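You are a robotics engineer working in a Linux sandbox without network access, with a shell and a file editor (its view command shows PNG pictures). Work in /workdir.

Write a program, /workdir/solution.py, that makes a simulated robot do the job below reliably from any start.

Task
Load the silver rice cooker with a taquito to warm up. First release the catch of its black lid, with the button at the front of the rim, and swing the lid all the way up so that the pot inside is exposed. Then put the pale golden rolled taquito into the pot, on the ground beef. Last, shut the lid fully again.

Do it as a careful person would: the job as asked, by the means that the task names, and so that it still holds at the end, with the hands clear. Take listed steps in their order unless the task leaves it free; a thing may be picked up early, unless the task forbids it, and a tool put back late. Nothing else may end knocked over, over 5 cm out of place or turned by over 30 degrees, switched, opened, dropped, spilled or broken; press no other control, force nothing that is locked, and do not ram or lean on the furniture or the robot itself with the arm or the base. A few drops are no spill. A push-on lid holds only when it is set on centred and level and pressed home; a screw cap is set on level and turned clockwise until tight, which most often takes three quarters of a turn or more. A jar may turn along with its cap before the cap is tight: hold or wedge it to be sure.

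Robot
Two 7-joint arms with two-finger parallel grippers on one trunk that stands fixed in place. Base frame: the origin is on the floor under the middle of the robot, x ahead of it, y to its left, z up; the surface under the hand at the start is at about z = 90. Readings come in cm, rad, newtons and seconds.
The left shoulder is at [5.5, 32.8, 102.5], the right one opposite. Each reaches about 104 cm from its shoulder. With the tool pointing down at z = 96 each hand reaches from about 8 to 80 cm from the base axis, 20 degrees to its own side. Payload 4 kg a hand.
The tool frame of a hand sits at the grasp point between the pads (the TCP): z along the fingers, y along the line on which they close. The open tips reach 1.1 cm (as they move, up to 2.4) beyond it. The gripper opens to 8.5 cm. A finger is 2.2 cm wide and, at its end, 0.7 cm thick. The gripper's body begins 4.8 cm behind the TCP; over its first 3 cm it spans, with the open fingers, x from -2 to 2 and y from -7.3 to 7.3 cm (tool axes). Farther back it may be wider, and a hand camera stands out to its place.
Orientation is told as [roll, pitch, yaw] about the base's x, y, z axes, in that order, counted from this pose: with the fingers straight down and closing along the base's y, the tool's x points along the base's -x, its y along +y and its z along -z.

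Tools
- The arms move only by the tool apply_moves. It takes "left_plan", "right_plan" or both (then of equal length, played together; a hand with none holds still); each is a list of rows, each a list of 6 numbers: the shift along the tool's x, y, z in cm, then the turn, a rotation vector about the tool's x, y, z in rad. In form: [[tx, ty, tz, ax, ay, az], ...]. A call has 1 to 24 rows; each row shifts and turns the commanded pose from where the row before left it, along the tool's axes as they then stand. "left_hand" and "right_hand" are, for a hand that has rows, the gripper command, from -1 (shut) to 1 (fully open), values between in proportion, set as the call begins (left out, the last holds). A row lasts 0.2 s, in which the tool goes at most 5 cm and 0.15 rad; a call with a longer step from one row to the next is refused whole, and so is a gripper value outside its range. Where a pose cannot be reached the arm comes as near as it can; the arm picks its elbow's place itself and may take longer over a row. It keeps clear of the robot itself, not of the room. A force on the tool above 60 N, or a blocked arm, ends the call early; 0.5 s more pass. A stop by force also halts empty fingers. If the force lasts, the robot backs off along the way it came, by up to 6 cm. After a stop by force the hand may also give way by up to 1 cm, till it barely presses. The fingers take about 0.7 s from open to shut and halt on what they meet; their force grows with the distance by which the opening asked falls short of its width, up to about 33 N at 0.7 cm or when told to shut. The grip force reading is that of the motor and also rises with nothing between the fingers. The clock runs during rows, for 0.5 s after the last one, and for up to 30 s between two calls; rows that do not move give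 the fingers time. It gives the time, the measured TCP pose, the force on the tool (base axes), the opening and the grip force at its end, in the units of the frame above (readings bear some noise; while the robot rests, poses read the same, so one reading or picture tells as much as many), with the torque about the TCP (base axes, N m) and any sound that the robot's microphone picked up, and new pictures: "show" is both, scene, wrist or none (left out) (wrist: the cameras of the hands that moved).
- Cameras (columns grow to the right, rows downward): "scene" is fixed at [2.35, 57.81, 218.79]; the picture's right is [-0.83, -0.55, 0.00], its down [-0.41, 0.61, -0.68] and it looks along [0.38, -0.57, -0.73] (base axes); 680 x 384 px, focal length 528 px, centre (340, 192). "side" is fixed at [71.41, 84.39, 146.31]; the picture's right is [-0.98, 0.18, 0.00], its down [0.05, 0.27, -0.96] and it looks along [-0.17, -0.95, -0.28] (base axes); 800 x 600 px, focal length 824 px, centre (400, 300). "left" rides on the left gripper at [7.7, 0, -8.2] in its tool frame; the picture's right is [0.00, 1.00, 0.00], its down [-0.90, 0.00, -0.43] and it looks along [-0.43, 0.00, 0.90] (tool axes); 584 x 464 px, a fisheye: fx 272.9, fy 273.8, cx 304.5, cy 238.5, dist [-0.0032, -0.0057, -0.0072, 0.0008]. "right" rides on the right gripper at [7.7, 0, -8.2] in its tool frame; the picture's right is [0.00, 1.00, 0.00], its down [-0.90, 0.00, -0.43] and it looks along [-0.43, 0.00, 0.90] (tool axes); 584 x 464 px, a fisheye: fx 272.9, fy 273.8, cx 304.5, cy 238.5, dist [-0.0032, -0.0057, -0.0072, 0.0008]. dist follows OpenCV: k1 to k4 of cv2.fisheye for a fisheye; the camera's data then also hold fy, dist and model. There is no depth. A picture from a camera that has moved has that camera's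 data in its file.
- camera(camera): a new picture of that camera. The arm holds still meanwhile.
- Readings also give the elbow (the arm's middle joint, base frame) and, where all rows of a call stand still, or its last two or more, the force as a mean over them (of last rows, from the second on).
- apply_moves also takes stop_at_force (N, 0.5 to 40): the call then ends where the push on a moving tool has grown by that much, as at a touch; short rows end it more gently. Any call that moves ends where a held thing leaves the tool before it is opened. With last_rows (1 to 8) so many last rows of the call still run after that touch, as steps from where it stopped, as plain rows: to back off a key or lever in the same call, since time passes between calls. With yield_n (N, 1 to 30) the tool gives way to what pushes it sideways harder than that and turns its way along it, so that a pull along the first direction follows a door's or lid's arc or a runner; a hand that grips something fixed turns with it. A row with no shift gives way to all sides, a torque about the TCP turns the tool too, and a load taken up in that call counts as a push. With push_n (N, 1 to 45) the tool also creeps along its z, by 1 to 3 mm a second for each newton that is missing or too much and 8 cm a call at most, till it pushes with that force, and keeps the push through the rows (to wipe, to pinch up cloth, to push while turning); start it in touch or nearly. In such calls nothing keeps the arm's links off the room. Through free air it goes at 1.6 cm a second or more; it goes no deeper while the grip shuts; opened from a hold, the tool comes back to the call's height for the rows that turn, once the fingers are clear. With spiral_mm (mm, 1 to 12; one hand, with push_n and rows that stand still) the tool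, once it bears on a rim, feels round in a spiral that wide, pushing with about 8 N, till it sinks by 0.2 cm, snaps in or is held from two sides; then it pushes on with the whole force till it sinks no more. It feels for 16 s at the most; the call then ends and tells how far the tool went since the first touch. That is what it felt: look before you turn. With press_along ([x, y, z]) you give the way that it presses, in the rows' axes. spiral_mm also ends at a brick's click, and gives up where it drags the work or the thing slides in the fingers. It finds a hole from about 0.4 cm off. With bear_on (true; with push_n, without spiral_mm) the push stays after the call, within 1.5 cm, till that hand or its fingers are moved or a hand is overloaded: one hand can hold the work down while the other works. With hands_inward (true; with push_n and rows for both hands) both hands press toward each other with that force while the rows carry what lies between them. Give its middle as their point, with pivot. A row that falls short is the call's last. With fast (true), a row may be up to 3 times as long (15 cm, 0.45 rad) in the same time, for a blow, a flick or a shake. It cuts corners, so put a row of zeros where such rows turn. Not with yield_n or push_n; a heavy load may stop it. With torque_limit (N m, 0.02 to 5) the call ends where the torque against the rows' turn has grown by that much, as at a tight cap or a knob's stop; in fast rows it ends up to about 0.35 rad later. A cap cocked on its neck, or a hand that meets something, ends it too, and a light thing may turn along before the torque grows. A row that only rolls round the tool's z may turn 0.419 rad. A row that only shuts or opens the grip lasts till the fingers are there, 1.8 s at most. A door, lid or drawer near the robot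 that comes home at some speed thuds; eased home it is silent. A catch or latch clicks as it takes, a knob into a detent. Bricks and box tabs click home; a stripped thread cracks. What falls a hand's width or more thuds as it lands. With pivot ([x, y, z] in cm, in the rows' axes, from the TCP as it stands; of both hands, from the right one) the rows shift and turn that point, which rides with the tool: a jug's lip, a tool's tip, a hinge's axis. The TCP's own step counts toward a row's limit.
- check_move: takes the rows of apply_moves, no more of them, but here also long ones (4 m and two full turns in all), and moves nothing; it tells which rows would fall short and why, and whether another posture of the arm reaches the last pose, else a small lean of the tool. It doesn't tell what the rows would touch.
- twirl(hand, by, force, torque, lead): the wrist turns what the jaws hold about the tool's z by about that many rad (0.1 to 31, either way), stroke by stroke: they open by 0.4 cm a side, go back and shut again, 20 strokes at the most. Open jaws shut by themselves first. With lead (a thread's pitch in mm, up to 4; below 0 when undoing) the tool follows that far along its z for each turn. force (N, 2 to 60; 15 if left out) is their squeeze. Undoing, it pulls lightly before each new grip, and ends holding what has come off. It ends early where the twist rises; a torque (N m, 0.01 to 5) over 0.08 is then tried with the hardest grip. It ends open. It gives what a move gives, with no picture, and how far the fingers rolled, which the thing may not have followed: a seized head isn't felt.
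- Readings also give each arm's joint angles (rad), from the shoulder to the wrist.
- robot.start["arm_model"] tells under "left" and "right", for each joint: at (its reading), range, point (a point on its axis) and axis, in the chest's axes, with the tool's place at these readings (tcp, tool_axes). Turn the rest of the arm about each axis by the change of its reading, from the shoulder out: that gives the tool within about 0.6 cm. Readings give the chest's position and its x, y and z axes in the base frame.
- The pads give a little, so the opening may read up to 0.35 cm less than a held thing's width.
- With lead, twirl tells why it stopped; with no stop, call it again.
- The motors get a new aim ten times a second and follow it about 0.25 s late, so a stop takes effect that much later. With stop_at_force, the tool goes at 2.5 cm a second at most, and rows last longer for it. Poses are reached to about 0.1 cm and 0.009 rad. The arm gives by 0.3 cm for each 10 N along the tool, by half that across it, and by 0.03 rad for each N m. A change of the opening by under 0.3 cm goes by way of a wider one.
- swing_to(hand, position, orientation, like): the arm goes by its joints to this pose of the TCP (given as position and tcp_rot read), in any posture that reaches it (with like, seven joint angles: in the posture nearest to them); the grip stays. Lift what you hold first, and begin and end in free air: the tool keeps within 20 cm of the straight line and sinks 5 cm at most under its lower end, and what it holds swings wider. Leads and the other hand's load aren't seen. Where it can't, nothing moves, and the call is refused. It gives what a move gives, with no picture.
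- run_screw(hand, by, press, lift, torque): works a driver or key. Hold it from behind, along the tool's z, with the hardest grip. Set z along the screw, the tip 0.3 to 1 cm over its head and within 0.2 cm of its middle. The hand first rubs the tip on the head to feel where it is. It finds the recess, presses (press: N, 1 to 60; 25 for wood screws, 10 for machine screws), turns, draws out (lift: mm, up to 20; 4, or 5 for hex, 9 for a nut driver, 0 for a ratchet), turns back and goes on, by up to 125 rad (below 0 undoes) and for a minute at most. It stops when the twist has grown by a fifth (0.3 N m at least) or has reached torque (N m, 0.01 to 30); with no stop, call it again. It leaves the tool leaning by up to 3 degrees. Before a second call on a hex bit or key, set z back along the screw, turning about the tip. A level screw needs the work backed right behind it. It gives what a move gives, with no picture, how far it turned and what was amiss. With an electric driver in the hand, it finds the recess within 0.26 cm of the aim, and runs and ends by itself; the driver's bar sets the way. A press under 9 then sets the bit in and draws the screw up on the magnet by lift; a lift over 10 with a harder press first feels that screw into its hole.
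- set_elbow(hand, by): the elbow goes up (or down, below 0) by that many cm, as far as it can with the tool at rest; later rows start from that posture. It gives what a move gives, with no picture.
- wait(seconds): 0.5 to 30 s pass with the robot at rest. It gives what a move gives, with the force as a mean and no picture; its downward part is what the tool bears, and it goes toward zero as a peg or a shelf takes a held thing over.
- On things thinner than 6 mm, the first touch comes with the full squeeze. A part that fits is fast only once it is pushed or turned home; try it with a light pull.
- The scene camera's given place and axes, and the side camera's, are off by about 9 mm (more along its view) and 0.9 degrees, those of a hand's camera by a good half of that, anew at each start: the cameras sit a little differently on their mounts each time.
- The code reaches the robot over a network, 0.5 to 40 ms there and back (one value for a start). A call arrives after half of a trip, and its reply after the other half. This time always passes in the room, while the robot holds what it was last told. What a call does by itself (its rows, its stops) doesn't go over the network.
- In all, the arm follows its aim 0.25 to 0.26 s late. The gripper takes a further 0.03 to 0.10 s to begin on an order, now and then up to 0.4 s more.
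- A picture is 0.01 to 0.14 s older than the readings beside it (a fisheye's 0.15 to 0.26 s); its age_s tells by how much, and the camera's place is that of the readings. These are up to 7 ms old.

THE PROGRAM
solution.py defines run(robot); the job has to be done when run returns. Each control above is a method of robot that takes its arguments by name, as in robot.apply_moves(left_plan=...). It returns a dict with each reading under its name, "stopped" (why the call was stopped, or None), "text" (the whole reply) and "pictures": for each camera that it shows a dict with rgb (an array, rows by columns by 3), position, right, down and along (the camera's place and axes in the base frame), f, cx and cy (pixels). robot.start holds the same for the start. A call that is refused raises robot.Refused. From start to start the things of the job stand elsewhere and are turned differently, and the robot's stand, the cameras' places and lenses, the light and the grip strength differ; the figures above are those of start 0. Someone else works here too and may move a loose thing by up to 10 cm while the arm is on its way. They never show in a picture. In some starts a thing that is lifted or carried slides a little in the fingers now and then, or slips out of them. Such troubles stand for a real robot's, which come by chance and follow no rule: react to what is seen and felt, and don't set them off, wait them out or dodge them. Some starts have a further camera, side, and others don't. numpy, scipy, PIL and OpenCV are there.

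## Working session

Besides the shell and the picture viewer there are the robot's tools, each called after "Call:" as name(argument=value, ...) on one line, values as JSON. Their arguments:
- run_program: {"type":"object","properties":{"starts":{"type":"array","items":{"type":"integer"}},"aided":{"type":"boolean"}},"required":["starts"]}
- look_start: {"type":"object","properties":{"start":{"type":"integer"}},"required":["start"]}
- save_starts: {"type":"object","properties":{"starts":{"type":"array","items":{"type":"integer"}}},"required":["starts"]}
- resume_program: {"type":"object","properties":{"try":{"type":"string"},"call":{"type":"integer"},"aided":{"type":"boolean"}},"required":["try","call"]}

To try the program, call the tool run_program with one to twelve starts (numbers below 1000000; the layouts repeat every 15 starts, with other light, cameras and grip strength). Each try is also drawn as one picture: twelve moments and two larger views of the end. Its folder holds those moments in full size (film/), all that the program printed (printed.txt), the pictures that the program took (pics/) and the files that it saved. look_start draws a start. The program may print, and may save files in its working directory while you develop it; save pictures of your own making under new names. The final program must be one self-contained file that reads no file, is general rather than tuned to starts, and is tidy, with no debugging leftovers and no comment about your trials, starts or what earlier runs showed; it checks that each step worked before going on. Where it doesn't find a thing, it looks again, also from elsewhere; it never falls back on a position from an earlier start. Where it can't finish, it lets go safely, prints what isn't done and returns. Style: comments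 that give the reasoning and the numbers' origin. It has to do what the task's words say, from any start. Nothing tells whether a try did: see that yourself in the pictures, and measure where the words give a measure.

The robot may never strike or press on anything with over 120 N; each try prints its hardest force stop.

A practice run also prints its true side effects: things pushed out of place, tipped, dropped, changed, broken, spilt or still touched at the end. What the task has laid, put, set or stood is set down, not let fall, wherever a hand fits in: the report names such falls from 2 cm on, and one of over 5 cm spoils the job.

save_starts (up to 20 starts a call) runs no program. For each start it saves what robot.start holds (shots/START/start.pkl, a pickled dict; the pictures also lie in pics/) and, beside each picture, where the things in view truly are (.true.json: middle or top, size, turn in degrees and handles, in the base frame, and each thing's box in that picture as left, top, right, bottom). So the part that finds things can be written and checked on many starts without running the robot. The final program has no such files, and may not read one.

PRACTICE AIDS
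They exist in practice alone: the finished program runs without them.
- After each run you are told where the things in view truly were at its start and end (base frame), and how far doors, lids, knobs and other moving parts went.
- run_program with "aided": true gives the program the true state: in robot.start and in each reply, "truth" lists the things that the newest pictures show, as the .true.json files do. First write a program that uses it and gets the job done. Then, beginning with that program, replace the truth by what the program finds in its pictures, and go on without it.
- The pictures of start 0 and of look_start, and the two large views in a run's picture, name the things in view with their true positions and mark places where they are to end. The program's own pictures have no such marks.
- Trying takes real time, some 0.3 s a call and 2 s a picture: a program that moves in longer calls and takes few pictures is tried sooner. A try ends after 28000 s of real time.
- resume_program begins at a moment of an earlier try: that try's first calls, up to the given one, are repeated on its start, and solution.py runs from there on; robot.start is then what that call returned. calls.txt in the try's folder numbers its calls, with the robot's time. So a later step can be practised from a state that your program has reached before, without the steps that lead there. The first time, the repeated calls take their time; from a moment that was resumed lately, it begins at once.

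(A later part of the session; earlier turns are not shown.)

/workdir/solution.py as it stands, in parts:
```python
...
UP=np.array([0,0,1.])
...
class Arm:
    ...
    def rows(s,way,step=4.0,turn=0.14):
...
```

View /workdir/m0.png

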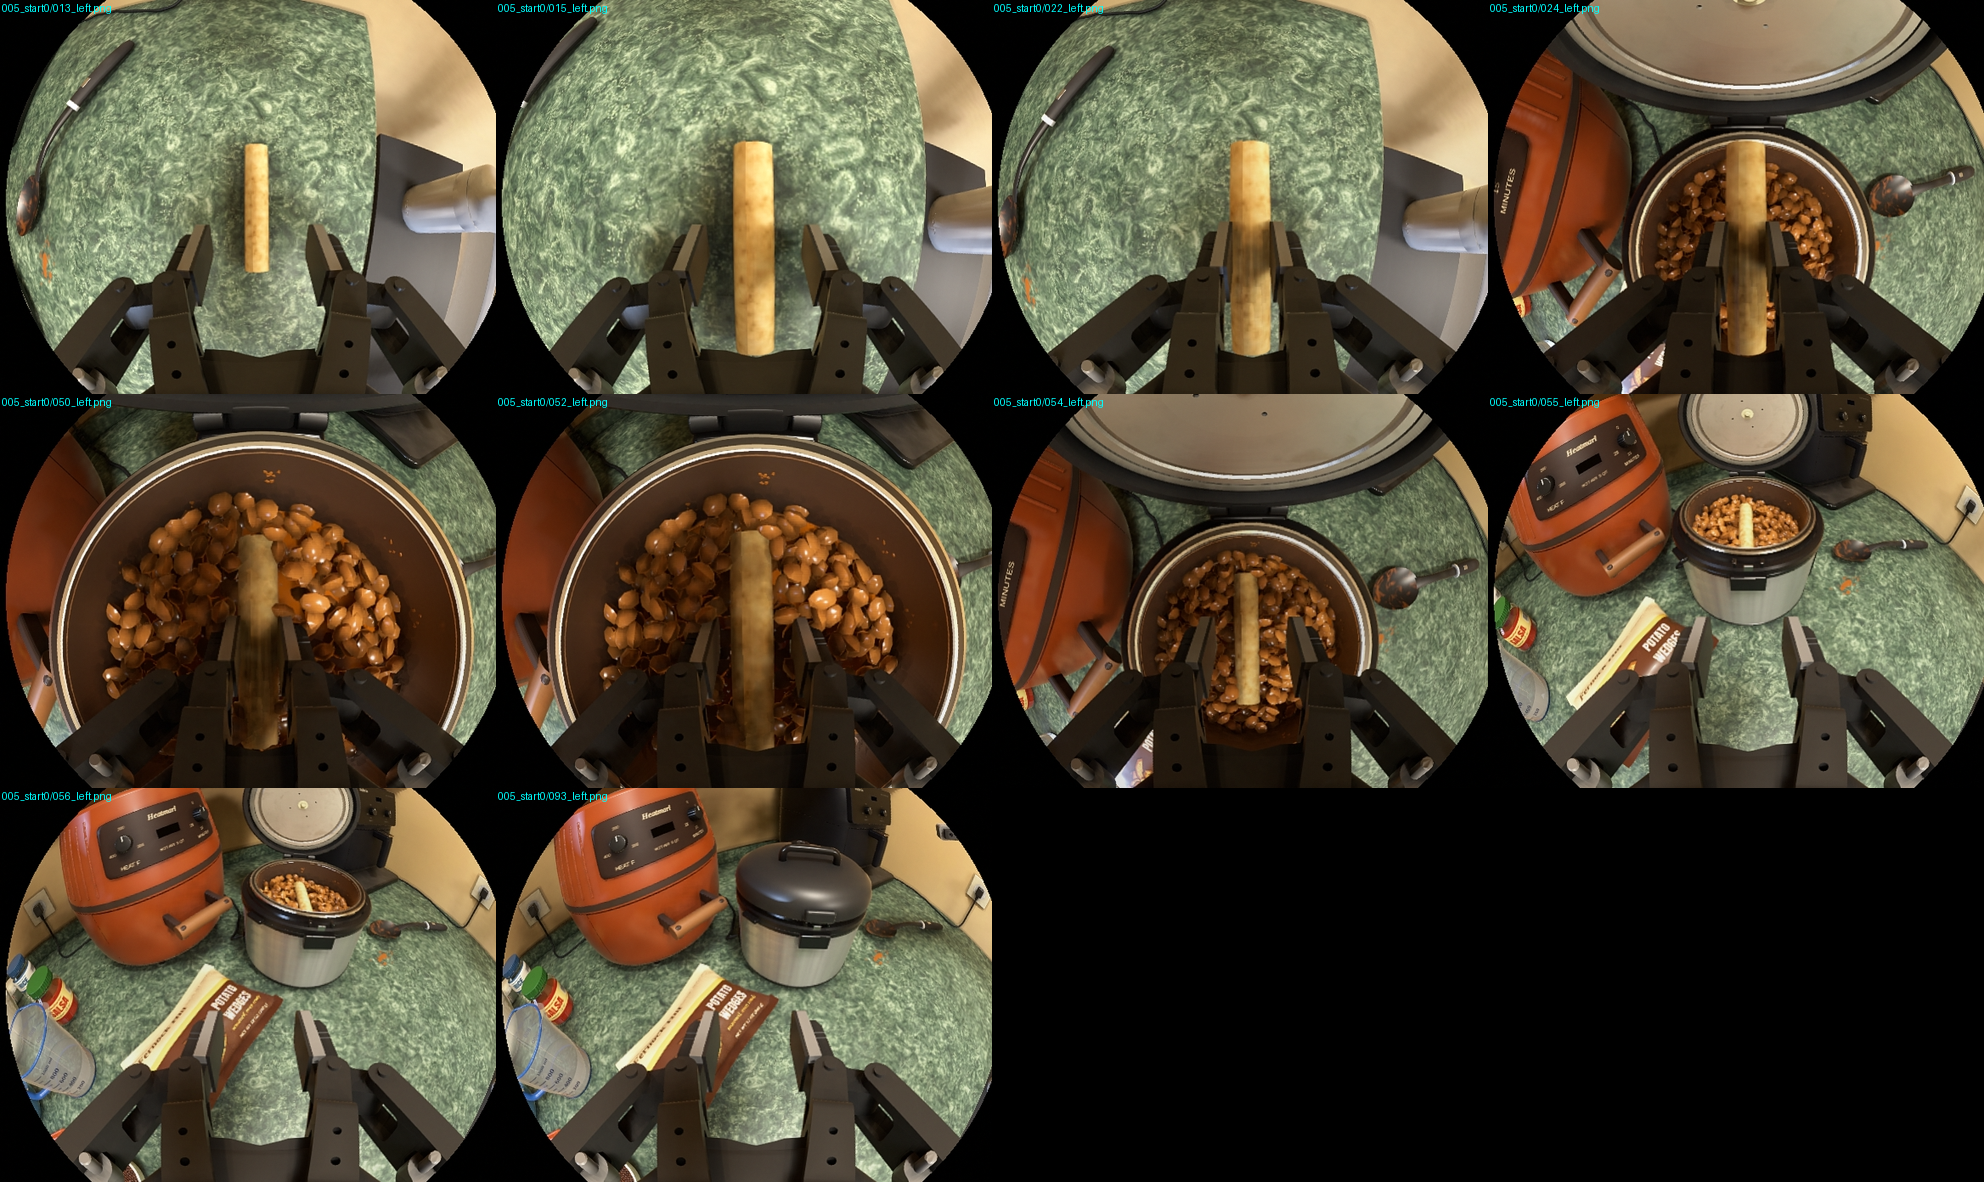

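View /workdir/m1.png

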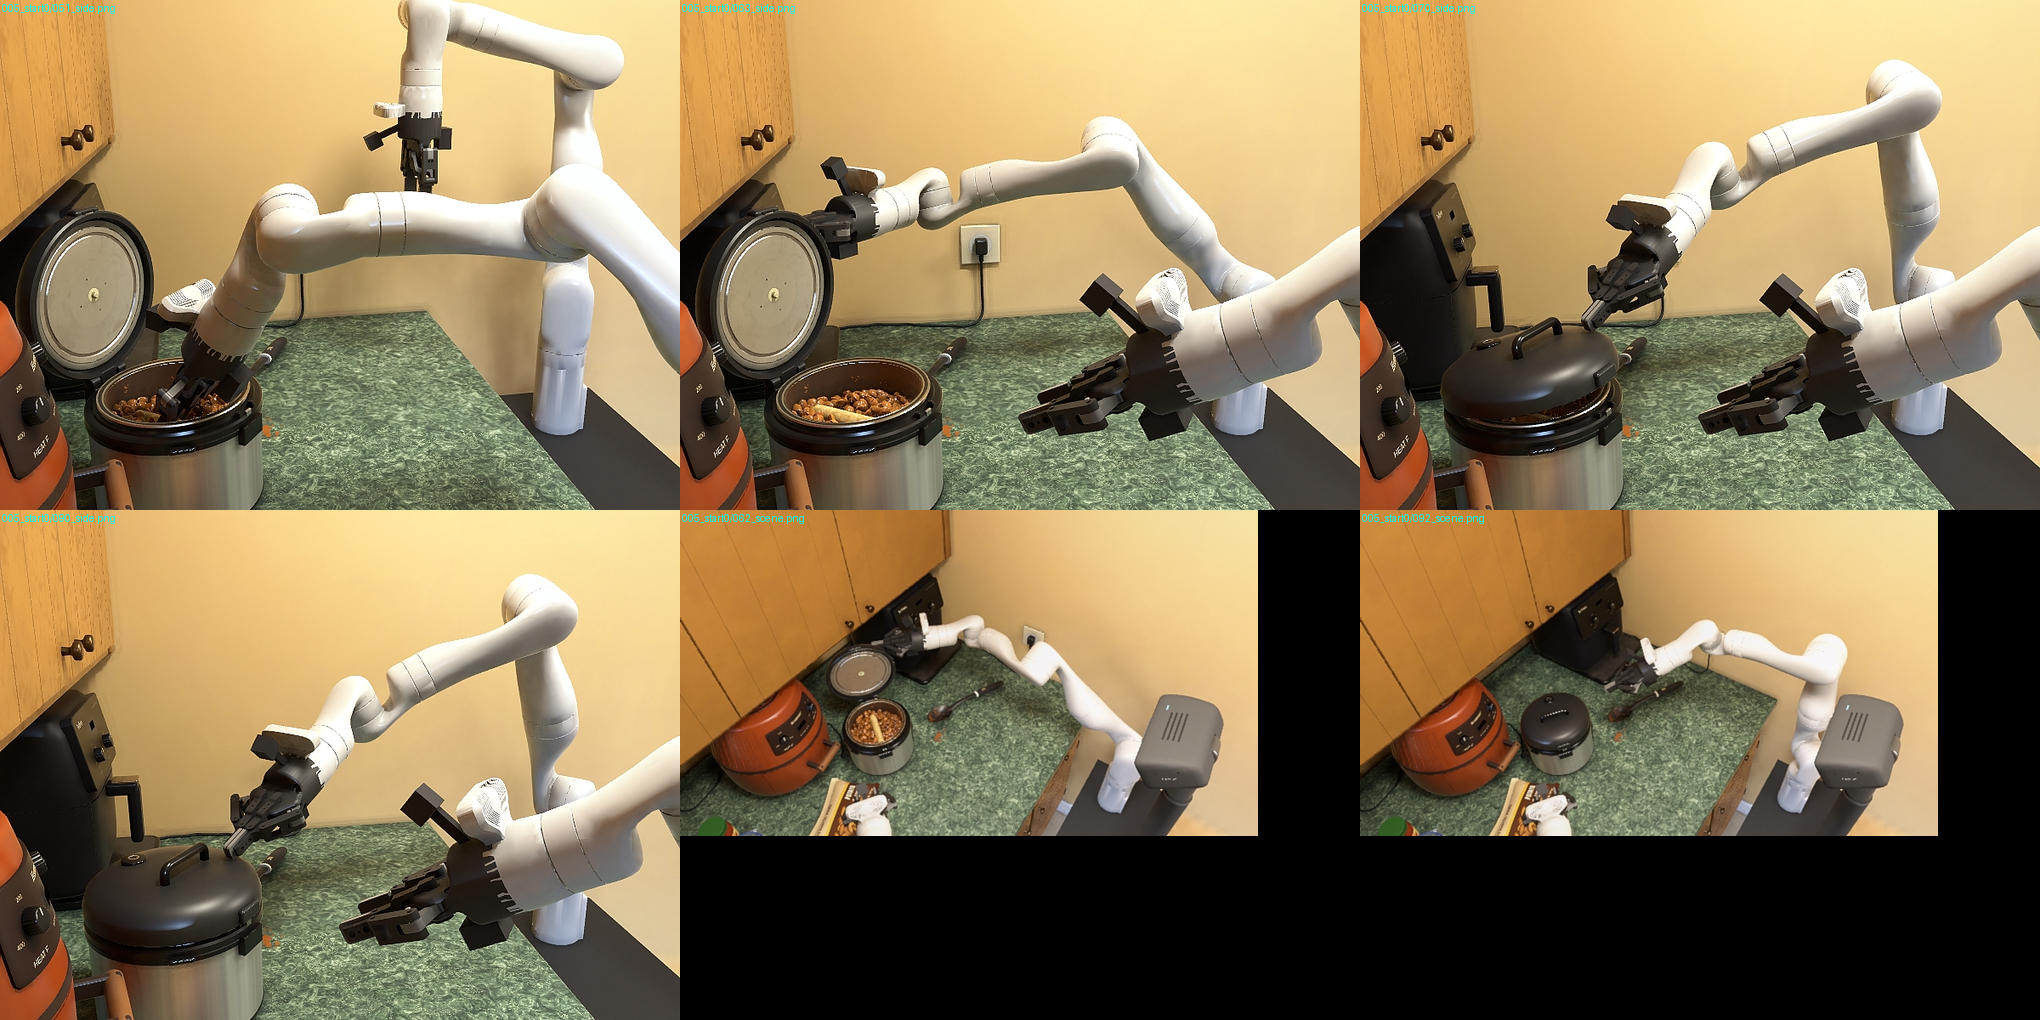

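```bash
cd /workdir/dev; cat > aided1.py <<'E'
import numpy as np, cv2, pickle
from scipy.spatial.transform import Rotation as Rot
D=np.radians
R0=np.diag([-1.,1.,-1.]); UP=np.array([0,0,1.])
def flat(h): return np.array([np.cos(h),np.sin(h),0.])
def aim(h,t):
    f=flat(h); z=np.sin(t)*f-np.cos(t)*UP; x=np.cos(t)*f+np.sin(t)*UP
    return np.column_stack([x,np.cross(z,x),z])
def wrap(a): return (a+np.pi)%(2*np.pi)-np.pi
DUMP=[]
class Link:
    def __init__(s,robot): s.robot=robot; s.last=robot.start
class Arm:
    def __init__(s,link,side): s.link=link; s.robot=link.robot; s.side=side
    def get(s,k): return s.link.last[s.side+'_'+k]
    @property
    def p(s): return np.array(s.get('position'),float)
    @property
    def R(s): return Rot.from_euler('xyz',s.get('tcp_rot')).as_matrix()@R0
    def ht(s):
        R=s.R; h=np.arctan2(R[0,1],-R[1,1]); return h,np.arctan2(R[:,2]@flat(h),-R[2,2])
    def go(s,*way,step=4.0,turn=0.13,grip=None,**kw):
        p,R=s.p,s.R; h,t=s.ht(); rows=[]
        for q,h1,t1 in way:
            q=np.asarray(q,float)
            n=max(1,int(np.ceil(max(np.linalg.norm(q-p)/step,np.hypot(h1-h,t1-t)/turn))))
            for k in range(1,n+1):
                S=aim(h+(h1-h)*k/n,t+(t1-t)*k/n)
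                rows.append([*map(float,R.T@(q-p)/n),*map(float,Rot.from_matrix(R.T@S).as_rotvec())]); R=S
            p,h,t=q,h1,t1
        r=s.play(rows,grip,**kw)
        if not r['stopped'] and np.linalg.norm(s.p-p)>0.6: print('SHORT',s.p,p,r['text'])
        return r
    def play(s,rows,grip=None,**kw):
        for i in range(0,len(rows),24):
            a={s.side+'_plan':rows[i:i+24]}
            if grip is not None: a[s.side+'_hand']=grip/4.25-1
            s.link.last=r=s.robot.apply_moves(**a,**kw)
            ex=[l for l in r['text'].split('\n') if not l.startswith(('left','right','chest','clock'))]
            if ex: print('   >>',r['clock'],ex)
            if r['stopped']: break
        return r
    def grip(s,w,n=3): return s.play([[0]*6]*n,w)
    def swing(s,p,h,t,like):
        s.link.last=s.robot.swing_to(hand=s.side,position=[float(v) for v in p],orientation=Rot.from_matrix(aim(h,t)@R0).as_euler('xyz').tolist(),like=like)
    def look(s,tag):
        r=s.robot.camera(camera=s.side)
        DUMP.append(dict(tag=tag,pic=r['pictures'][s.side],truth=r.get('truth'),p=s.p,R=s.R,opening=s.get('opening'),side=s.side))
        t=truth(r,'taquito');l=truth(r,'rice cooker lid')
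        print(tag,s.link.last['clock'],s.p,'q',s.get('joint angles'),'open',s.get('opening'),'|',t and (t['centre'],t['yaw'],t['tilt']),l and (l['pivot'],l['now']))
        return r
def truth(r,name):
    for x in r.get('truth') or []:
        if x['name']==name: return x
def run(robot):
    try: job(robot)
    finally:
        for c in('left','right'): DUMP.append(dict(tag='start',pic=robot.start['pictures'][c],truth=robot.start['truth'],side=c,opening=8.5))
        pickle.dump(DUMP,open('dump.pkl','wb'))
def job(robot):
    link=Link(robot); L=Arm(link,'left'); Rr=Arm(link,'right')
    tq=truth(robot.start,'taquito')
    Rr.swing([36.3,-32.9,122],0,0,[0,0,0,1.3,0,1.84,0.])
    L.swing([36.3,32.9,122],0,0,[0,0,0,1.3,0,1.84,0.])
    L.go(([48,20,122],D(-22),D(55)))
    r=L.look('survey')
    lid=truth(r,'rice cooker lid'); piv=np.array(lid['pivot']); tq=truth(r,'taquito') or tq
    h=D(-34.8); f=flat(h); C=piv-f*10.8; C[2]=0; rt=np.cross(f,UP)
    B=piv-f*22.4; B[2]=102.8
    rng=np.random.default_rng(int(robot.start['pictures']['scene']['position'][0]**2*100))
    j=lambda s:rng.normal(0,s,3)*[1,1,0]
    L.go((C-f*23+UP*106+j(1),h+rng.normal(0,.1),D(70)),grip=0); L.look('front')
    z=aim(h,D(70))[:,2]
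    L.go((B-f*2-z*2.4-UP*1,h,D(70)))
    L.go((L.p+f*3,h,D(70)),step=0.3,stop_at_force=7)
    L.go((L.p-f*6,h,D(70)),(C-f*20+UP*114,h,D(65)),grip=None)
    L.grip(8.5)
    r=L.look('open'); tq=truth(r,'taquito') or tq
    th=D(35)
    for attempt in range(5):
        L.go((np.array([45,10,122.]),D(-30),D(25)),grip=8.5); r=L.look('search'); tq=truth(r,'taquito') or tq
        for k in range(3):
            T=np.array(tq['centre']); ha=D(tq['yaw']); nat=np.arctan2(T[1]-33,T[0]-6)
            d=wrap(ha-nat)
            if abs(d)>np.pi/2: d=wrap(d+np.pi)
            ha=nat+d
            G=T+UP*1.9-flat(ha)*0.7
            L.go((G+UP*10-flat(ha)*2,ha,th),grip=5); r=L.look('over'); t2=truth(r,'taquito') or tq
            same=np.linalg.norm(np.array(t2['centre'])-T)<0.5; tq=t2
            if not same: continue
            L.go((G+UP*1.2,ha,th)); r=L.look('low'); t2=truth(r,'taquito') or tq
            same=np.linalg.norm(np.array(t2['centre'])-T)<0.5; tq=t2
            if same: break
            L.go((L.p+UP*8,ha,th))
        L.go((G-UP*1,ha,th),step=0.2,stop_at_force=3); print('touch',L.p,L.get('wrist_force'))
        L.go((L.p+UP*0.4,ha,th)); L.grip(1.2,4); print('gripped',L.p,L.get('wrist_force'),L.get('opening'),L.get('grip_force'))
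        if L.go((L.p+UP*6,ha,th))['stopped']: L.look('lost'); continue
        L.look('lifted')
        if L.go((C-f*22+UP*111,h,th))['stopped']: L.look('lost'); continue
        L.look('before')
        if L.go((C-f*2.5+UP*110.5,h,th),(C-f*0.7+UP*107,h,th))['stopped']: L.look('lost'); L.go((L.p+UP*4,h,th));L.look('lost2'); continue
        L.look('above')
        L.go((C-f*0.7+UP*103.5,h,th),step=0.2,stop_at_force=1.5); print('down',L.p,L.get('wrist_force'))
        L.grip(3.6); L.look('letgo')
        L.go((C-f*2+UP*110,h,th),(C-f*9+UP*113,h,D(45))); L.look('placed')
        break
    L.go((C-f*30+UP*114-rt*8,h+D(-10),D(65))); L.look('watch')
    def tip(phi,l,hh,s): return piv+l*(-f*np.cos(phi)+UP*np.sin(phi))+hh*(f*np.sin(phi)+UP*np.cos(phi))+s*rt
    def pose(phi,hh,s,t):
        return tip(D(phi),16.5,hh,s)-aim(h+D(80),D(t))[:,2]*2.4,h+D(80),D(t)
    Rr.grip(0,2)
    Rr.swing(*pose(91,-10,14,87),[0.4,0.5,0.7,1.8,-2.1,1.3,2.1]); print('elbow',Rr.get('elbow'))
    Rr.go(pose(91,6,13,87)); print('elbow',Rr.get('elbow')); Rr.go(pose(91,6,5.5,87),step=2,stop_at_force=6); print('elbow',Rr.get('elbow'))
    Rr.go(*[pose(phi,4.5,5.5,60+phi*0.3) for phi in (80,70,60,50)],step=1.5); L.look('half')
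    Rr.go(*[pose(phi,4.5,5.5,60+phi*0.3) for phi in (40,30,20,10)],step=1.5); L.look('ajar')
    Rr.go((Rr.p-UP*4,*Rr.ht()),step=0.25,stop_at_force=8); print('pressed',Rr.p-C,Rr.get('wrist_force'))
    Rr.go((Rr.p+UP*3,*Rr.ht()),(Rr.p+UP*8-Rr.R[:,2]*12,*Rr.ht())); print('elbow',Rr.get('elbow'))
    L.look('shut')
E
cp aided1.py ../solution.py
```

```text
(no output)
```

Call:
run_program(starts=[1,2,3,4,5,6,7,8,9,10,11,12], aided=true)

```text
start 1: the program ran to its end; ended at 77 s after 44 calls; force stops 0; side effects: none; picture: runs/006_start1/film.png
truly, at the start (base frame, cm): rice cooker lid middle [72.6, 6.7, 108.1], turned to 1.2 degrees (shut 0.0, open 91.0); taquito middle [30.9, -1.4, 90.9], turned -47.0 degrees; black air fryer plug middle [49.0, -53.8, 106.2], turned -180.0 degrees; cooking spoon middle [60.5, -26.5, 91.5], turned 68.0 degrees; small bowl middle [52.0, 54.5, 92.0], turned -90.0 degrees; lid release button middle [63.5, 13.0, 102.8], slid to -0.0 (shut 0.0, open 0.4); potato wedge bag middle [65.8, 32.1, 92.0]; taco shell middle [55.2, 67.3, 93.2], turned 4.0 degrees
truly, at the end (base frame, cm): rice cooker lid middle [72.6, 6.7, 108.1], turned to 1.2 degrees (shut 0.0, open 91.0); taquito middle [72.4, 6.9, 103.2], turned -34.0 degrees; lid release button middle [63.5, 13.0, 102.8], slid to -0.0 (shut 0.0, open 0.4); potato wedge bag middle [65.8, 32.1, 92.0]; orange air fryer heat dial middle [82.4, 30.8, 116.7], turned to 0.0 degrees (shut 0.0, open 240.0); small bowl middle [52.0, 54.5, 92.0], turned -90.0 degrees; rice cooker middle [73.0, 6.4, 98.2], turned -124.0 degrees; orange air fryer timer dial middle [85.3, 18.4, 116.7], turned to 0.0 degrees (shut 0.0, open 240.0); measuring jug middle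 [72.2, 59.2, 97.3], turned 110.0 degrees; orange air fryer basket middle [92.5, 26.6, 100.2], turned -77.0 degrees; black air fryer heat dial middle [86.1, -31.8, 114.9], turned to 0.0 degrees (shut 0.0, open 240.0); cooking spoon middle [60.5, -26.5, 91.5], turned 68.0 degrees; taco shell middle [55.2, 67.3, 93.2], turned 4.0 degrees
truly, parts that move: rice cooker lid turns from 0 (shut) to 91 (open) degrees: 1.2 at the start, -0 to 91 on the way, 1.2 at the end; lid release button slides from 0 (shut) to 4 (open) mm: -0 at the start, -0 to 3.1 on the way, -0 at the end; orange air fryer heat dial turns from 0 (shut) to 240 (open) degrees: 0 at the start, 0 to 0 on the way, 0 at the end; orange air fryer timer dial turns from 0 (shut) to 240 (open) degrees: 0 at the start, 0 to 0 on the way, 0 at the end; cook button slides from 0 (shut) to 2 (open) mm: -0 at the start, -0 to -0 on the way, -0 at the end; warm button slides from 0 (shut) to 2 (open) mm: -0 at the start, -0 to -0 on the way, -0 at the end; black air fryer heat dial turns from 0 (shut) to 240 (open) degrees: 0 at the start, 0 to 0 on the way, 0 at the end; black air fryer timer dial turns from 0 (shut) to 240 (open) degrees: 0 at the start, 0 to 0 on the way, 0 at the end
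 -0.545] open 5.0 | ([30.9, -1.4, 90.9], -47.0, 0) ([81.5, 0.6, 105.7], 91.0)
low 32.6 [30.22 -0.96 93.97] q [1.443, 0.119, 0.449, 2.374, 0.733, 0.084, -0.906] open 5.0 | ([30.9, -1.4, 90.9], -47.0, 0) ([81.5, 0.6, 105.7], 91.0)
   >> 35.3 ["stopped in row 10 (left hand): the force on the tool changed by as much as was asked; the commanded pose now lies on the row's line, as far along as the tool got"]
touch [30.49 -0.96 92.36] [-0.6, -1.0, 0.0]
gripped [30.53 -0.98 92.72] [-0.7, 0.9, 1.2] 2.03 33.6
lifted 38.7 [30.55 -0.92 98.9 ] q [1.356, 0.0, 0.326, 2.274, 0.435, 0.291, -0.588] open 2.03 | ([30.9, -1.3, 97.1], -47.0, 1) ([81.5, 0.6, 105.7], 91.0)
before 41.1 [ 54.53  19.38 110.89] q [1.07, 0.126, 1.107, 1.768, -0.599, 0.878, 0.901] open 2.03 | ([55.0, 19.1, 109.1], -35.0, 0) ([81.5, 0.6, 105.7], 91.0)
above 43.0 [ 72.23   7.1  106.82] q [0.745, 0.681, 0.902, 1.197, -0.953, 1.035, 0.815] open 2.03 | ([72.7, 6.8, 105.0], -34.0, 0) ([81.5, 0.6, 105.7], 91.0)
   >> 46.2 ["stopped in row 13 (left hand): the force on the tool changed by as much as was asked; the commanded pose now lies on the row's line, as far along as the tool got"]
down [ 71.89   7.23 104.97] [0.0, -0.8, 1.6]
letgo 47.6 [ 71.89   7.23 104.98] q [0.759, 0.688, 0.904, 1.251, -0.979, 0.997, 0.862] open 3.53 | ([72.4, 6.9, 103.3], -34.0, 4) ([81.5, 0.6, 105.7], 91.0)
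placed 49.7 [ 65.45  11.73 112.83] q [0.862, 0.374, 0.937, 1.56, -0.972, 0.84, 1.033] open 3.57 | ([72.4, 6.9, 103.3], -34.0, 5) ([81.5, 0.6, 105.7], 91.0)
watch 51.6 [ 52.6   30.62 114.06] q [0.068, 0.147, 0.742, 2.039, -1.346, 1.299, 2.084] open 3.57 | ([72.4, 6.9, 103.3], -34.0, 5) ([81.5, 0.6, 105.7], 91.0)
elbow [16.9, -25.46, 142.56]
elbow [29.23, -25.78, 136.71]
elbow [31.61, -22.71, 134.76]
half 69.7 [ 52.6   30.57 114.1 ] q [0.07, 0.147, 0.742, 2.035, -1.342, 1.3, 2.079] open 3.57 | ([72.4, 6.9, 103.2], -34.0, 7) ([81.5, 0.6, 105.7], 47.5)
ajar 71.8 [ 52.6   30.58 114.09] q [0.07, 0.147, 0.742, 2.035, -1.342, 1.3, 2.079] open 3.57 | ([72.4, 6.9, 103.2], -34.0, 7) ([81.5, 0.6, 105.7], 9.1)
   >> 75.5 ['heard: click', "stopped in row 15 (right hand): the force on the tool changed by as much as was asked; the commanded pose now lies on the row's line, as far along as the tool got"]
pressed [ -8.56158854  -3.39370653 111.62      ] [0.6, 0.6, 0.9]
elbow [7.15, -31.92, 144.36]
shut 77.0 [ 52.6   30.58 114.09] q [0.068, 0.147, 0.742, 2.033, -1.342, 1.3, 2.079] open 3.57 | ([72.4, 6.9, 103.2], -34.0, 7) ([81.5, 0.6, 105.7], 1.2)

start 2: the program ran to its end; ended at 78 s after 44 calls; force stops 0; side effects: none; picture: runs/006_start2/film.png
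truly, at the start (base frame, cm): rice cooker lid middle [77.6, 6.7, 108.1], turned to 1.2 degrees (shut 0.0, open 91.0); taquito middle [42.1, 10.3, 90.9], turned 13.0 degrees; black air fryer plug middle [54.0, -53.8, 106.2], turned -180.0 degrees; cooking spoon middle [65.5, -26.5, 91.5], turned 68.0 degrees; small bowl middle [57.0, 54.5, 92.0], turned -90.0 degrees; lid release button middle [68.5, 13.0, 102.8], slid to -0.0 (shut 0.0, open 0.4); potato wedge bag middle [70.8, 32.1, 92.0]; black air fryer heat dial middle [91.1, -31.8, 114.9], turned to 0.0 degrees (shut 0.0, open 240.0); cook button middle [71.0, -2.1, 96.3], slid to -0.0 (shut 0.0, open 0.2); warm button middle [74.3, -3.7, 96.3], slid to -0.0 (shut 0.0, open 0.2); black air fryer timer dial middle [91.1, -41.8, 114.9], turned to 0.0 degrees (shut 0.0, open 240.0); black air fryer cord middle [83.6, -53.2, 91.7]
truly, at the end (base frame, cm): rice cooker lid middle [77.6, 6.7, 108.1], turned to 1.2 degrees (shut 0.0, open 91.0); taquito middle [77.8, 6.7, 103.1], turned -34.0 degrees; lid release button middle [68.5, 13.0, 102.8], slid to -0.0 (shut 0.0, open 0.4); potato wedge bag middle [70.8, 32.1, 92.0]; orange air fryer heat dial middle [87.4, 30.8, 116.7], turned to 0.0 degrees (shut 0.0, open 240.0); small bowl middle [57.0, 54.5, 92.0], turned -90.0 degrees; orange air fryer timer dial middle [90.3, 18.4, 116.7], turned to 0.0 degrees (shut 0.0, open 240.0); rice cooker middle [78.0, 6.4, 98.2], turned -124.0 degrees; measuring jug middle [77.2, 59.2, 97.3], turned 110.0 degrees; orange air fryer basket middle [97.5, 26.6, 100.2], turned -77.0 degrees; black air fryer heat dial middle [91.1, -31.8, 114.9], turned to 0.0 degrees (shut 0.0, open 240.0); cooking spoon middle [65.5, -26.5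, 91.5], turned 68.0 degrees; taco shell middle [60.2, 67.3, 93.2], turned 4.0 degrees
truly, parts that move: rice cooker lid turns from 0 (shut) to 91 (open) degrees: 1.2 at the start, -0 to 91 on the way, 1.2 at the end; lid release button slides from 0 (shut) to 4 (open) mm: -0 at the start, -0 to 3.1 on the way, -0 at the end; black air fryer heat dial turns from 0 (shut) to 240 (open) degrees: 0 at the start, 0 to 0 on the way, 0 at the end; cook button slides from 0 (shut) to 2 (open) mm: -0 at the start, -0 to -0 on the way, -0 at the end; warm button slides from 0 (shut) to 2 (open) mm: -0 at the start, -0 to -0 on the way, -0 at the end; black air fryer timer dial turns from 0 (shut) to 240 (open) degrees: 0 at the start, 0 to 0 on the way, 0 at the end; orange air fryer heat dial turns from 0 (shut) to 240 (open) degrees: 0 at the start, 0 to 0 on the way, 0 at the end; orange air fryer timer dial turns from 0 (shut) to 240 (open) degrees: 0 at the start, 0 to 0 on the way, 0 at the end
5.04 | ([42.1, 10.3, 90.9], 13.0, 0) ([86.5, 0.6, 105.7], 91.0)
low 33.3 [41.39  9.98 93.96] q [1.517, 0.321, 0.682, 2.147, 0.667, 0.565, -1.656] open 5.04 | ([42.1, 10.3, 90.9], 13.0, 0) ([86.5, 0.6, 105.7], 91.0)
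   >> 36.2 ["stopped in row 11 (left hand): the force on the tool changed by as much as was asked; the commanded pose now lies on the row's line, as far along as the tool got"]
touch [41.4  10.08 92.35] [-0.3, 0.1, -0.3]
gripped [41.35 10.05 92.79] [0.0, 0.3, -0.5] 2.02 30.8
lifted 39.6 [41.27 10.13 98.84] q [1.536, 0.202, 0.663, 2.077, 0.653, 0.731, -1.583] open 2.02 | ([42.0, 10.3, 97.0], 13.0, 0) ([86.5, 0.6, 105.7], 91.0)
before 42.7 [ 59.69  19.35 110.85] q [0.056, 0.213, -0.037, 1.595, -0.387, 0.829, 0.707] open 2.02 | ([60.3, 18.9, 109.0], -35.0, 0) ([86.5, 0.6, 105.7], 91.0)
above 44.4 [ 76.99   7.04 107.21] q [0.276, 0.698, 0.007, 0.944, -0.241, 0.923, 0.424] open 2.02 | ([77.6, 6.6, 105.4], -35.0, 1) ([86.5, 0.6, 105.7], 91.0)
   >> 47.7 ["stopped in row 14 (left hand): the force on the tool changed by as much as was asked; the commanded pose now lies on the row's line, as far along as the tool got"]
down [ 77.08   7.17 104.88] [0.0, -0.3, 0.9]
letgo 49.2 [ 77.08   7.16 104.89] q [0.265, 0.714, -0.005, 0.988, -0.25, 0.874, 0.442] open 3.6 | ([77.8, 6.7, 103.1], -34.0, 1) ([86.5, 0.6, 105.7], 91.0)
placed 50.6 [ 70.19  12.25 112.99] q [0.094, 0.4, -0.127, 1.381, -0.386, 0.663, 0.632] open 3.6 | ([77.8, 6.7, 103.1], -34.0, 1) ([86.5, 0.6, 105.7], 91.0)
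watch 52.6 [ 57.44  30.12 114.21] q [-1.136, 0.316, -0.817, 1.883, -1.147, 0.881, 1.904] open 3.6 | ([77.8, 6.7, 103.1], -34.0, 1) ([86.5, 0.6, 105.7], 91.0)
elbow [21.14, -24.27, 140.97]
elbow [33.38, -25.83, 133.92]
elbow [35.06, -23.6, 131.17]
half 70.2 [ 57.48  30.13 114.18] q [-1.133, 0.319, -0.813, 1.878, -1.141, 0.885, 1.899] open 3.6 | ([77.8, 6.7, 103.1], -34.0, 1) ([86.5, 0.6, 105.7], 48.8)
ajar 72.5 [ 57.48  30.13 114.18] q [-1.133, 0.319, -0.813, 1.878, -1.141, 0.885, 1.899] open 3.6 | ([77.8, 6.7, 103.1], -34.0, 1) ([86.5, 0.6, 105.7], 8.1)
   >> 76.0 ['heard: click', "stopped in row 15 (right hand): the force on the tool changed by as much as was asked; the commanded pose now lies on the row's line, as far along as the tool got"]
pressed [ -8.37158854  -3.40370653 111.64      ] [0.7, 1.1, 1.8]
elbow [11.47, -26.54, 143.9]
shut 78.3 [ 57.48  30.14 114.18] q [-1.133, 0.319, -0.813, 1.878, -1.141, 0.885, 1.899] open 3.6 | ([77.8, 6.7, 103.1], -34.0, 1) ([86.5, 0.6, 105.7], 1.2)

start 3: the program ran to its end; ended at 80 s after 49 calls; force stops 0; side effects: none; picture: runs/006_start3/film.png
truly, at the start (base frame, cm): rice cooker lid middle [72.6, 6.7, 108.1], turned to 1.2 degrees (shut 0.0, open 91.0); taquito middle [43.0, 17.0, 90.9], turned 68.0 degrees; black air fryer plug middle [49.0, -53.8, 106.2], turned -180.0 degrees; cooking spoon middle [60.5, -26.5, 91.5], turned 68.0 degrees; small bowl middle [52.0, 54.5, 92.0], turned -90.0 degrees; lid release button middle [63.5, 13.0, 102.8], slid to -0.0 (shut 0.0, open 0.4); potato wedge bag middle [65.8, 32.1, 92.0]; black air fryer heat dial middle [86.1, -31.8, 114.9], turned to 0.0 degrees (shut 0.0, open 240.0); black air fryer timer dial middle [86.1, -41.8, 114.9],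 turned to 0.0 degrees (shut 0.0, open 240.0); cook button middle [66.0, -2.1, 96.3], slid to -0.0 (shut 0.0, open 0.2); warm button middle [69.3, -3.7, 96.3], slid to -0.0 (shut 0.0, open 0.2); black air fryer cord middle [78.6, -53.2, 91.7]; taco shell middle [55.2, 67.3, 93.2], turned 4.0 degrees
truly, at the end (base frame, cm): rice cooker lid middle [72.6, 6.7, 108.1], turned to 1.2 degrees (shut 0.0, open 91.0); taquito middle [72.5, 6.8, 103.3], turned 147.0 degrees; lid release button middle [63.5, 13.0, 102.8], slid to -0.0 (shut 0.0, open 0.4); potato wedge bag middle [65.8, 32.1, 92.0]; orange air fryer heat dial middle [82.4, 30.8, 116.7], turned to 0.0 degrees (shut 0.0, open 240.0); small bowl middle [52.0, 54.5, 92.0], turned -90.0 degrees; orange air fryer timer dial middle [85.3, 18.4, 116.7], turned to 0.0 degrees (shut 0.0, open 240.0); rice cooker middle [73.0, 6.4, 98.2], turned -124.0 degrees; measuring jug middle [72.2, 59.2, 97.3], turned 110.0 degrees; orange air fryer basket middle [92.5, 26.6, 100.2], turned -77.0 degrees; black air fryer heat dial middle [86.1, -31.8, 114.9], turned to 0.0 degrees (shut 0.0, open 240.0); cooking spoon middle [60.5, -26.5, 91.5], turned 68.0 degrees; taco shell middle [55.2, 67.3, 93.2], turned 4.0 degrees
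truly, parts that move: rice cooker lid turns from 0 (shut) to 91 (open) degrees: 1.2 at the start, -0 to 91 on the way, 1.2 at the end; lid release button slides from 0 (shut) to 4 (open) mm: -0 at the start, -0 to 3.1 on the way, -0 at the end; black air fryer heat dial turns from 0 (shut) to 240 (open) degrees: 0 at the start, 0 to 0 on the way, 0 at the end; black air fryer timer dial turns from 0 (shut) to 240 (open) degrees: 0 at the start, 0 to 0 on the way, 0 at the end; cook button slides from 0 (shut) to 2 (open) mm: -0 at the start, -0 to -0 on the way, -0 at the end; warm button slides from 0 (shut) to 2 (open) mm: -0 at the start, -0 to -0 on the way, -0 at the end; orange air fryer heat dial turns from 0 (shut) to 240 (open) degrees: 0 at the start, 0 to 0 on the way, 0 at the end; orange air fryer timer dial turns from 0 (shut) to 240 (open) degrees: 0 at the start, 0 to 0 on the way, 0 at the end
36.4, 19.7, 91.0], 70.0, 42) ([81.5, 0.6, 105.7], 91.0)
low 37.9 [36.61 20.29 94.15] q [0.215, 0.375, 0.421, 2.009, -0.693, 1.255, 2.505] open 4.99 | ([36.4, 19.7, 91.0], 70.0, 42) ([81.5, 0.6, 105.7], 91.0)
   >> 40.6 ["stopped in row 11 (left hand): the force on the tool changed by as much as was asked; the commanded pose now lies on the row's line, as far along as the tool got"]
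touch [36.48 20.33 92.35] [0.1, -0.4, 0.2]
gripped [36.42 20.37 92.77] [0.2, 1.2, 0.0] 1.95 24.8
lifted 44.0 [36.43 20.47 98.77] q [0.213, 0.284, 0.412, 1.946, -0.637, 1.351, 2.403] open 1.95 | ([36.2, 19.9, 97.0], 71.0, 42) ([81.5, 0.6, 105.7], 91.0)
before 46.7 [ 54.83  19.1  111.01] q [0.623, 0.094, 0.578, 1.749, -0.496, 0.833, 0.794] open 1.95 | ([55.3, 18.7, 109.2], 146.0, 43) ([81.5, 0.6, 105.7], 91.0)
above 48.6 [ 71.72   7.35 106.81] q [0.559, 0.586, 0.49, 1.206, -0.63, 0.895, 0.667] open 1.95 | ([72.2, 7.0, 105.0], 146.0, 42) ([81.5, 0.6, 105.7], 91.0)
   >> 51.5 ["stopped in row 12 (left hand): the force on the tool changed by as much as was asked; the commanded pose now lies on the row's line, as far along as the tool got"]
down [ 72.05   7.23 105.09] [-0.2, 0.8, 0.5]
letgo 52.8 [ 72.06   7.23 105.08] q [0.559, 0.609, 0.497, 1.227, -0.672, 0.869, 0.7] open 3.63 | ([72.5, 6.8, 103.4], 147.0, 42) ([81.5, 0.6, 105.7], 91.0)
placed 54.3 [ 65.25  11.67 113.3 ] q [0.539, 0.291, 0.447, 1.55, -0.712, 0.705, 0.859] open 3.63 | ([72.5, 6.8, 103.4], 147.0, 42) ([81.5, 0.6, 105.7], 91.0)
watch 56.4 [ 52.62  30.62 114.14] q [-0.541, 0.126, 0.045, 2.023, -1.304, 1.178, 2.051] open 3.63 | ([72.5, 6.8, 103.4], 147.0, 41) ([81.5, 0.6, 105.7], 91.0)
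elbow [16.69, -25.65, 142.21]
elbow [29.67, -25.95, 136.43]
elbow [31.53, -23.03, 134.78]
half 72.7 [ 52.65  30.59 114.09] q [-0.538, 0.127, 0.047, 2.019, -1.302, 1.178, 2.047] open 3.63 | ([72.5, 6.8, 103.4], 147.0, 41) ([81.5, 0.6, 105.7], 48.3)
ajar 74.9 [ 52.64  30.59 114.09] q [-0.538, 0.127, 0.047, 2.019, -1.302, 1.178, 2.047] open 3.63 | ([72.5, 6.8, 103.4], 147.0, 41) ([81.5, 0.6, 105.7], 8.8)
   >> 78.3 ['heard: click', "stopped in row 14 (right hand): the force on the tool changed by as much as was asked; the commanded pose now lies on the row's line, as far along as the tool got"]
pressed [ -8.41158854  -3.28370653 111.65      ] [-0.6, -0.7, 2.0]
elbow [7.49, -32.13, 144.34]
shut 79.8 [ 52.66  30.59 114.09] q [-0.538, 0.129, 0.047, 2.019, -1.302, 1.178, 2.047] open 3.63 | ([72.5, 6.8, 103.3], 147.0, 40) ([81.5, 0.6, 105.7], 1.2)

start 4: the program ran to its end; ended at 77 s after 44 calls; force stops 0; side effects: none; picture: runs/006_start4/film.png
truly, at the start (base frame, cm): rice cooker lid middle [77.6, 1.7, 108.1], turned to 1.2 degrees (shut 0.0, open 91.0); taquito middle [35.5, 2.9, 90.9], turned 152.0 degrees; black air fryer plug middle [54.0, -58.8, 106.2], turned -180.0 degrees; small bowl middle [57.0, 49.5, 92.0], turned -90.0 degrees; cooking spoon middle [65.5, -31.5, 91.5], turned 68.0 degrees; potato wedge bag middle [70.8, 27.1, 92.0]; lid release button middle [68.5, 8.0, 102.8], slid to -0.0 (shut 0.0, open 0.4); taco shell middle [60.2, 62.3, 93.2], turned 4.0 degrees
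truly, at the end (base frame, cm): rice cooker lid middle [77.6, 1.7, 108.1], turned to 1.2 degrees (shut 0.0, open 91.0); taquito middle [77.4, 1.9, 103.3], turned 147.0 degrees; lid release button middle [68.5, 8.0, 102.8], slid to -0.0 (shut 0.0, open 0.4); potato wedge bag middle [70.8, 27.1, 92.0]; orange air fryer heat dial middle [87.4, 25.8, 116.7], turned to 0.0 degrees (shut 0.0, open 240.0); small bowl middle [57.0, 49.5, 92.0], turned -90.0 degrees; orange air fryer timer dial middle [90.3, 13.4, 116.7], turned to 0.0 degrees (shut 0.0, open 240.0); rice cooker middle [78.0, 1.4, 98.2], turned -124.0 degrees; measuring jug middle [77.2, 54.2, 97.3], turned 110.0 degrees; orange air fryer basket middle [97.5, 21.6, 100.2], turned -77.0 degrees; black air fryer heat dial middle [91.1, -36.8, 114.9], turned to 0.0 degrees (shut 0.0, open 240.0); cooking spoon middle [65.5, -31.5, 91.5], turned 68.0 degrees; taco shell middle [60.2, 62.3, 93.2], turned 4.0 degrees
truly, parts that move: rice cooker lid turns from 0 (shut) to 91 (open) degrees: 1.2 at the start, -0 to 91 on the way, 1.2 at the end; lid release button slides from 0 (shut) to 4 (open) mm: -0 at the start, -0 to 3 on the way, -0 at the end; orange air fryer heat dial turns from 0 (shut) to 240 (open) degrees: 0 at the start, 0 to 0 on the way, 0 at the end; orange air fryer timer dial turns from 0 (shut) to 240 (open) degrees: 0 at the start, 0 to 0 on the way, 0 at the end; cook button slides from 0 (shut) to 2 (open) mm: -0 at the start, -0 to -0 on the way, -0 at the end; warm button slides from 0 (shut) to 2 (open) mm: -0 at the start, -0 to -0 on the way, -0 at the end; black air fryer heat dial turns from 0 (shut) to 240 (open) degrees: 0 at the start, 0 to 0 on the way, 0 at the end; black air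 fryer timer dial turns from 0 (shut) to 240 (open) degrees: 0 at the start, 0 to 0 on the way, 0 at the end
| ([35.5, 2.9, 90.9], 152.0, 0) ([86.5, -4.4, 105.7], 91.0)
low 32.8 [35.05  3.22 93.92] q [1.445, 0.145, 0.492, 2.353, 1.087, 0.232, -1.504] open 5.07 | ([35.5, 2.9, 90.9], 152.0, 0) ([86.5, -4.4, 105.7], 91.0)
   >> 35.5 ["stopped in row 11 (left hand): the force on the tool changed by as much as was asked; the commanded pose now lies on the row's line, as far along as the tool got"]
touch [34.85  3.24 92.33] [-0.3, 0.3, 1.1]
gripped [34.82  3.09 92.76] [0.3, 0.1, 0.6] 2.02 40.9
lifted 39.2 [34.84  2.96 98.86] q [1.365, 0.026, 0.36, 2.244, 0.716, 0.428, -1.107] open 2.02 | ([35.5, 2.6, 97.0], 151.0, 2) ([86.5, -4.4, 105.7], 91.0)
before 41.9 [ 59.64  14.27 110.88] q [0.56, 0.229, 0.442, 1.593, -0.482, 0.826, 0.684] open 2.02 | ([60.2, 13.9, 108.9], 145.0, 1) ([86.5, -4.4, 105.7], 91.0)
above 44.4 [ 77.17   2.23 106.92] q [0.513, 0.766, 0.431, 0.862, -0.579, 1.011, 0.504] open 2.02 | ([77.7, 1.8, 104.8], 145.0, 0) ([86.5, -4.4, 105.7], 91.0)
   >> 47.3 ["stopped in row 12 (left hand): the force on the tool changed by as much as was asked; the commanded pose now lies on the row's line, as far along as the tool got"]
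down [ 76.83   2.33 105.25] [0.1, -0.6, 0.7]
letgo 49.3 [ 76.82   2.25 105.11] q [0.524, 0.763, 0.422, 0.923, -0.576, 0.958, 0.524] open 3.56 | ([77.4, 1.9, 103.4], 147.0, 1) ([86.5, -4.4, 105.7], 91.0)
placed 51.5 [ 70.32   6.93 112.91] q [0.506, 0.433, 0.349, 1.344, -0.627, 0.716, 0.7] open 3.56 | ([77.4, 1.9, 103.4], 147.0, 1) ([86.5, -4.4, 105.7], 91.0)
watch 53.5 [ 57.6   25.33 114.26] q [-0.62, 0.188, -0.293, 1.948, -1.346, 0.944, 1.967] open 3.56 | ([77.4, 1.9, 103.4], 147.0, 1) ([86.5, -4.4, 105.7], 91.0)
elbow [22.13, -26.12, 140.62]
elbow [34.49, -28.57, 133.33]
elbow [35.98, -25.99, 131.3]
half 69.8 [ 57.63  25.36 114.19] q [-0.616, 0.192, -0.29, 1.944, -1.339, 0.949, 1.96] open 3.56 | ([77.4, 1.9, 103.4], 147.0, 2) ([86.5, -4.4, 105.7], 48.1)
ajar 72.0 [ 57.62  25.36 114.19] q [-0.616, 0.192, -0.29, 1.944, -1.339, 0.949, 1.96] open 3.56 | ([77.4, 1.9, 103.4], 147.0, 2) ([86.5, -4.4, 105.7], 9.5)
   >> 75.5 ['heard: click', "stopped in row 15 (right hand): the force on the tool changed by as much as was asked; the commanded pose now lies on the row's line, as far along as the tool got"]
pressed [ -8.49158854  -3.49370653 111.62      ] [0.2, 1.0, 0.8]
elbow [11.48, -28.47, 143.75]
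shut 77.0 [ 57.63  25.37 114.19] q [-0.616, 0.192, -0.29, 1.944, -1.339, 0.949, 1.96] open 3.56 | ([77.4, 1.9, 103.3], 147.0, 5) ([86.5, -4.4, 105.7], 1.2)

start 5: the program ran to its end; ended at 78 s after 44 calls; force stops 0; side effects: none; picture: runs/006_start5/film.png
truly, at the start (base frame, cm): rice cooker lid middle [77.6, 6.7, 108.1], turned to 1.2 degrees (shut 0.0, open 91.0); taquito middle [39.7, 5.4, 90.9], turned 17.0 degrees; black air fryer plug middle [54.0, -53.8, 106.2], turned -180.0 degrees; cooking spoon middle [65.5, -26.5, 91.5], turned 68.0 degrees; small bowl middle [57.0, 54.5, 92.0], turned -90.0 degrees; lid release button middle [68.5, 13.0, 102.8], slid to -0.0 (shut 0.0, open 0.4); potato wedge bag middle [70.8, 32.1, 92.0]
truly, at the end (base frame, cm): rice cooker lid middle [77.6, 6.7, 108.1], turned to 1.2 degrees (shut 0.0, open 91.0); taquito middle [77.8, 6.7, 103.0], turned -33.0 degrees; lid release button middle [68.5, 13.0, 102.8], slid to -0.0 (shut 0.0, open 0.4); potato wedge bag middle [70.8, 32.1, 92.0]; orange air fryer heat dial middle [87.4, 30.8, 116.7], turned to 0.0 degrees (shut 0.0, open 240.0); small bowl middle [57.0, 54.5, 92.0], turned -90.0 degrees; rice cooker middle [78.0, 6.4, 98.2], turned -124.0 degrees; orange air fryer timer dial middle [90.3, 18.4, 116.7], turned to 0.0 degrees (shut 0.0, open 240.0); measuring jug middle [77.2, 59.2, 97.3], turned 110.0 degrees; orange air fryer basket middle [97.5, 26.6, 100.2], turned -77.0 degrees; black air fryer heat dial middle [91.1, -31.8, 114.9], turned to 0.0 degrees (shut 0.0, open 240.0); cooking spoon middle [65.5, -26.5, 91.5], turned 68.0 degrees; taco shell middle [60.2, 67.3, 93.2], turned 4.0 degrees
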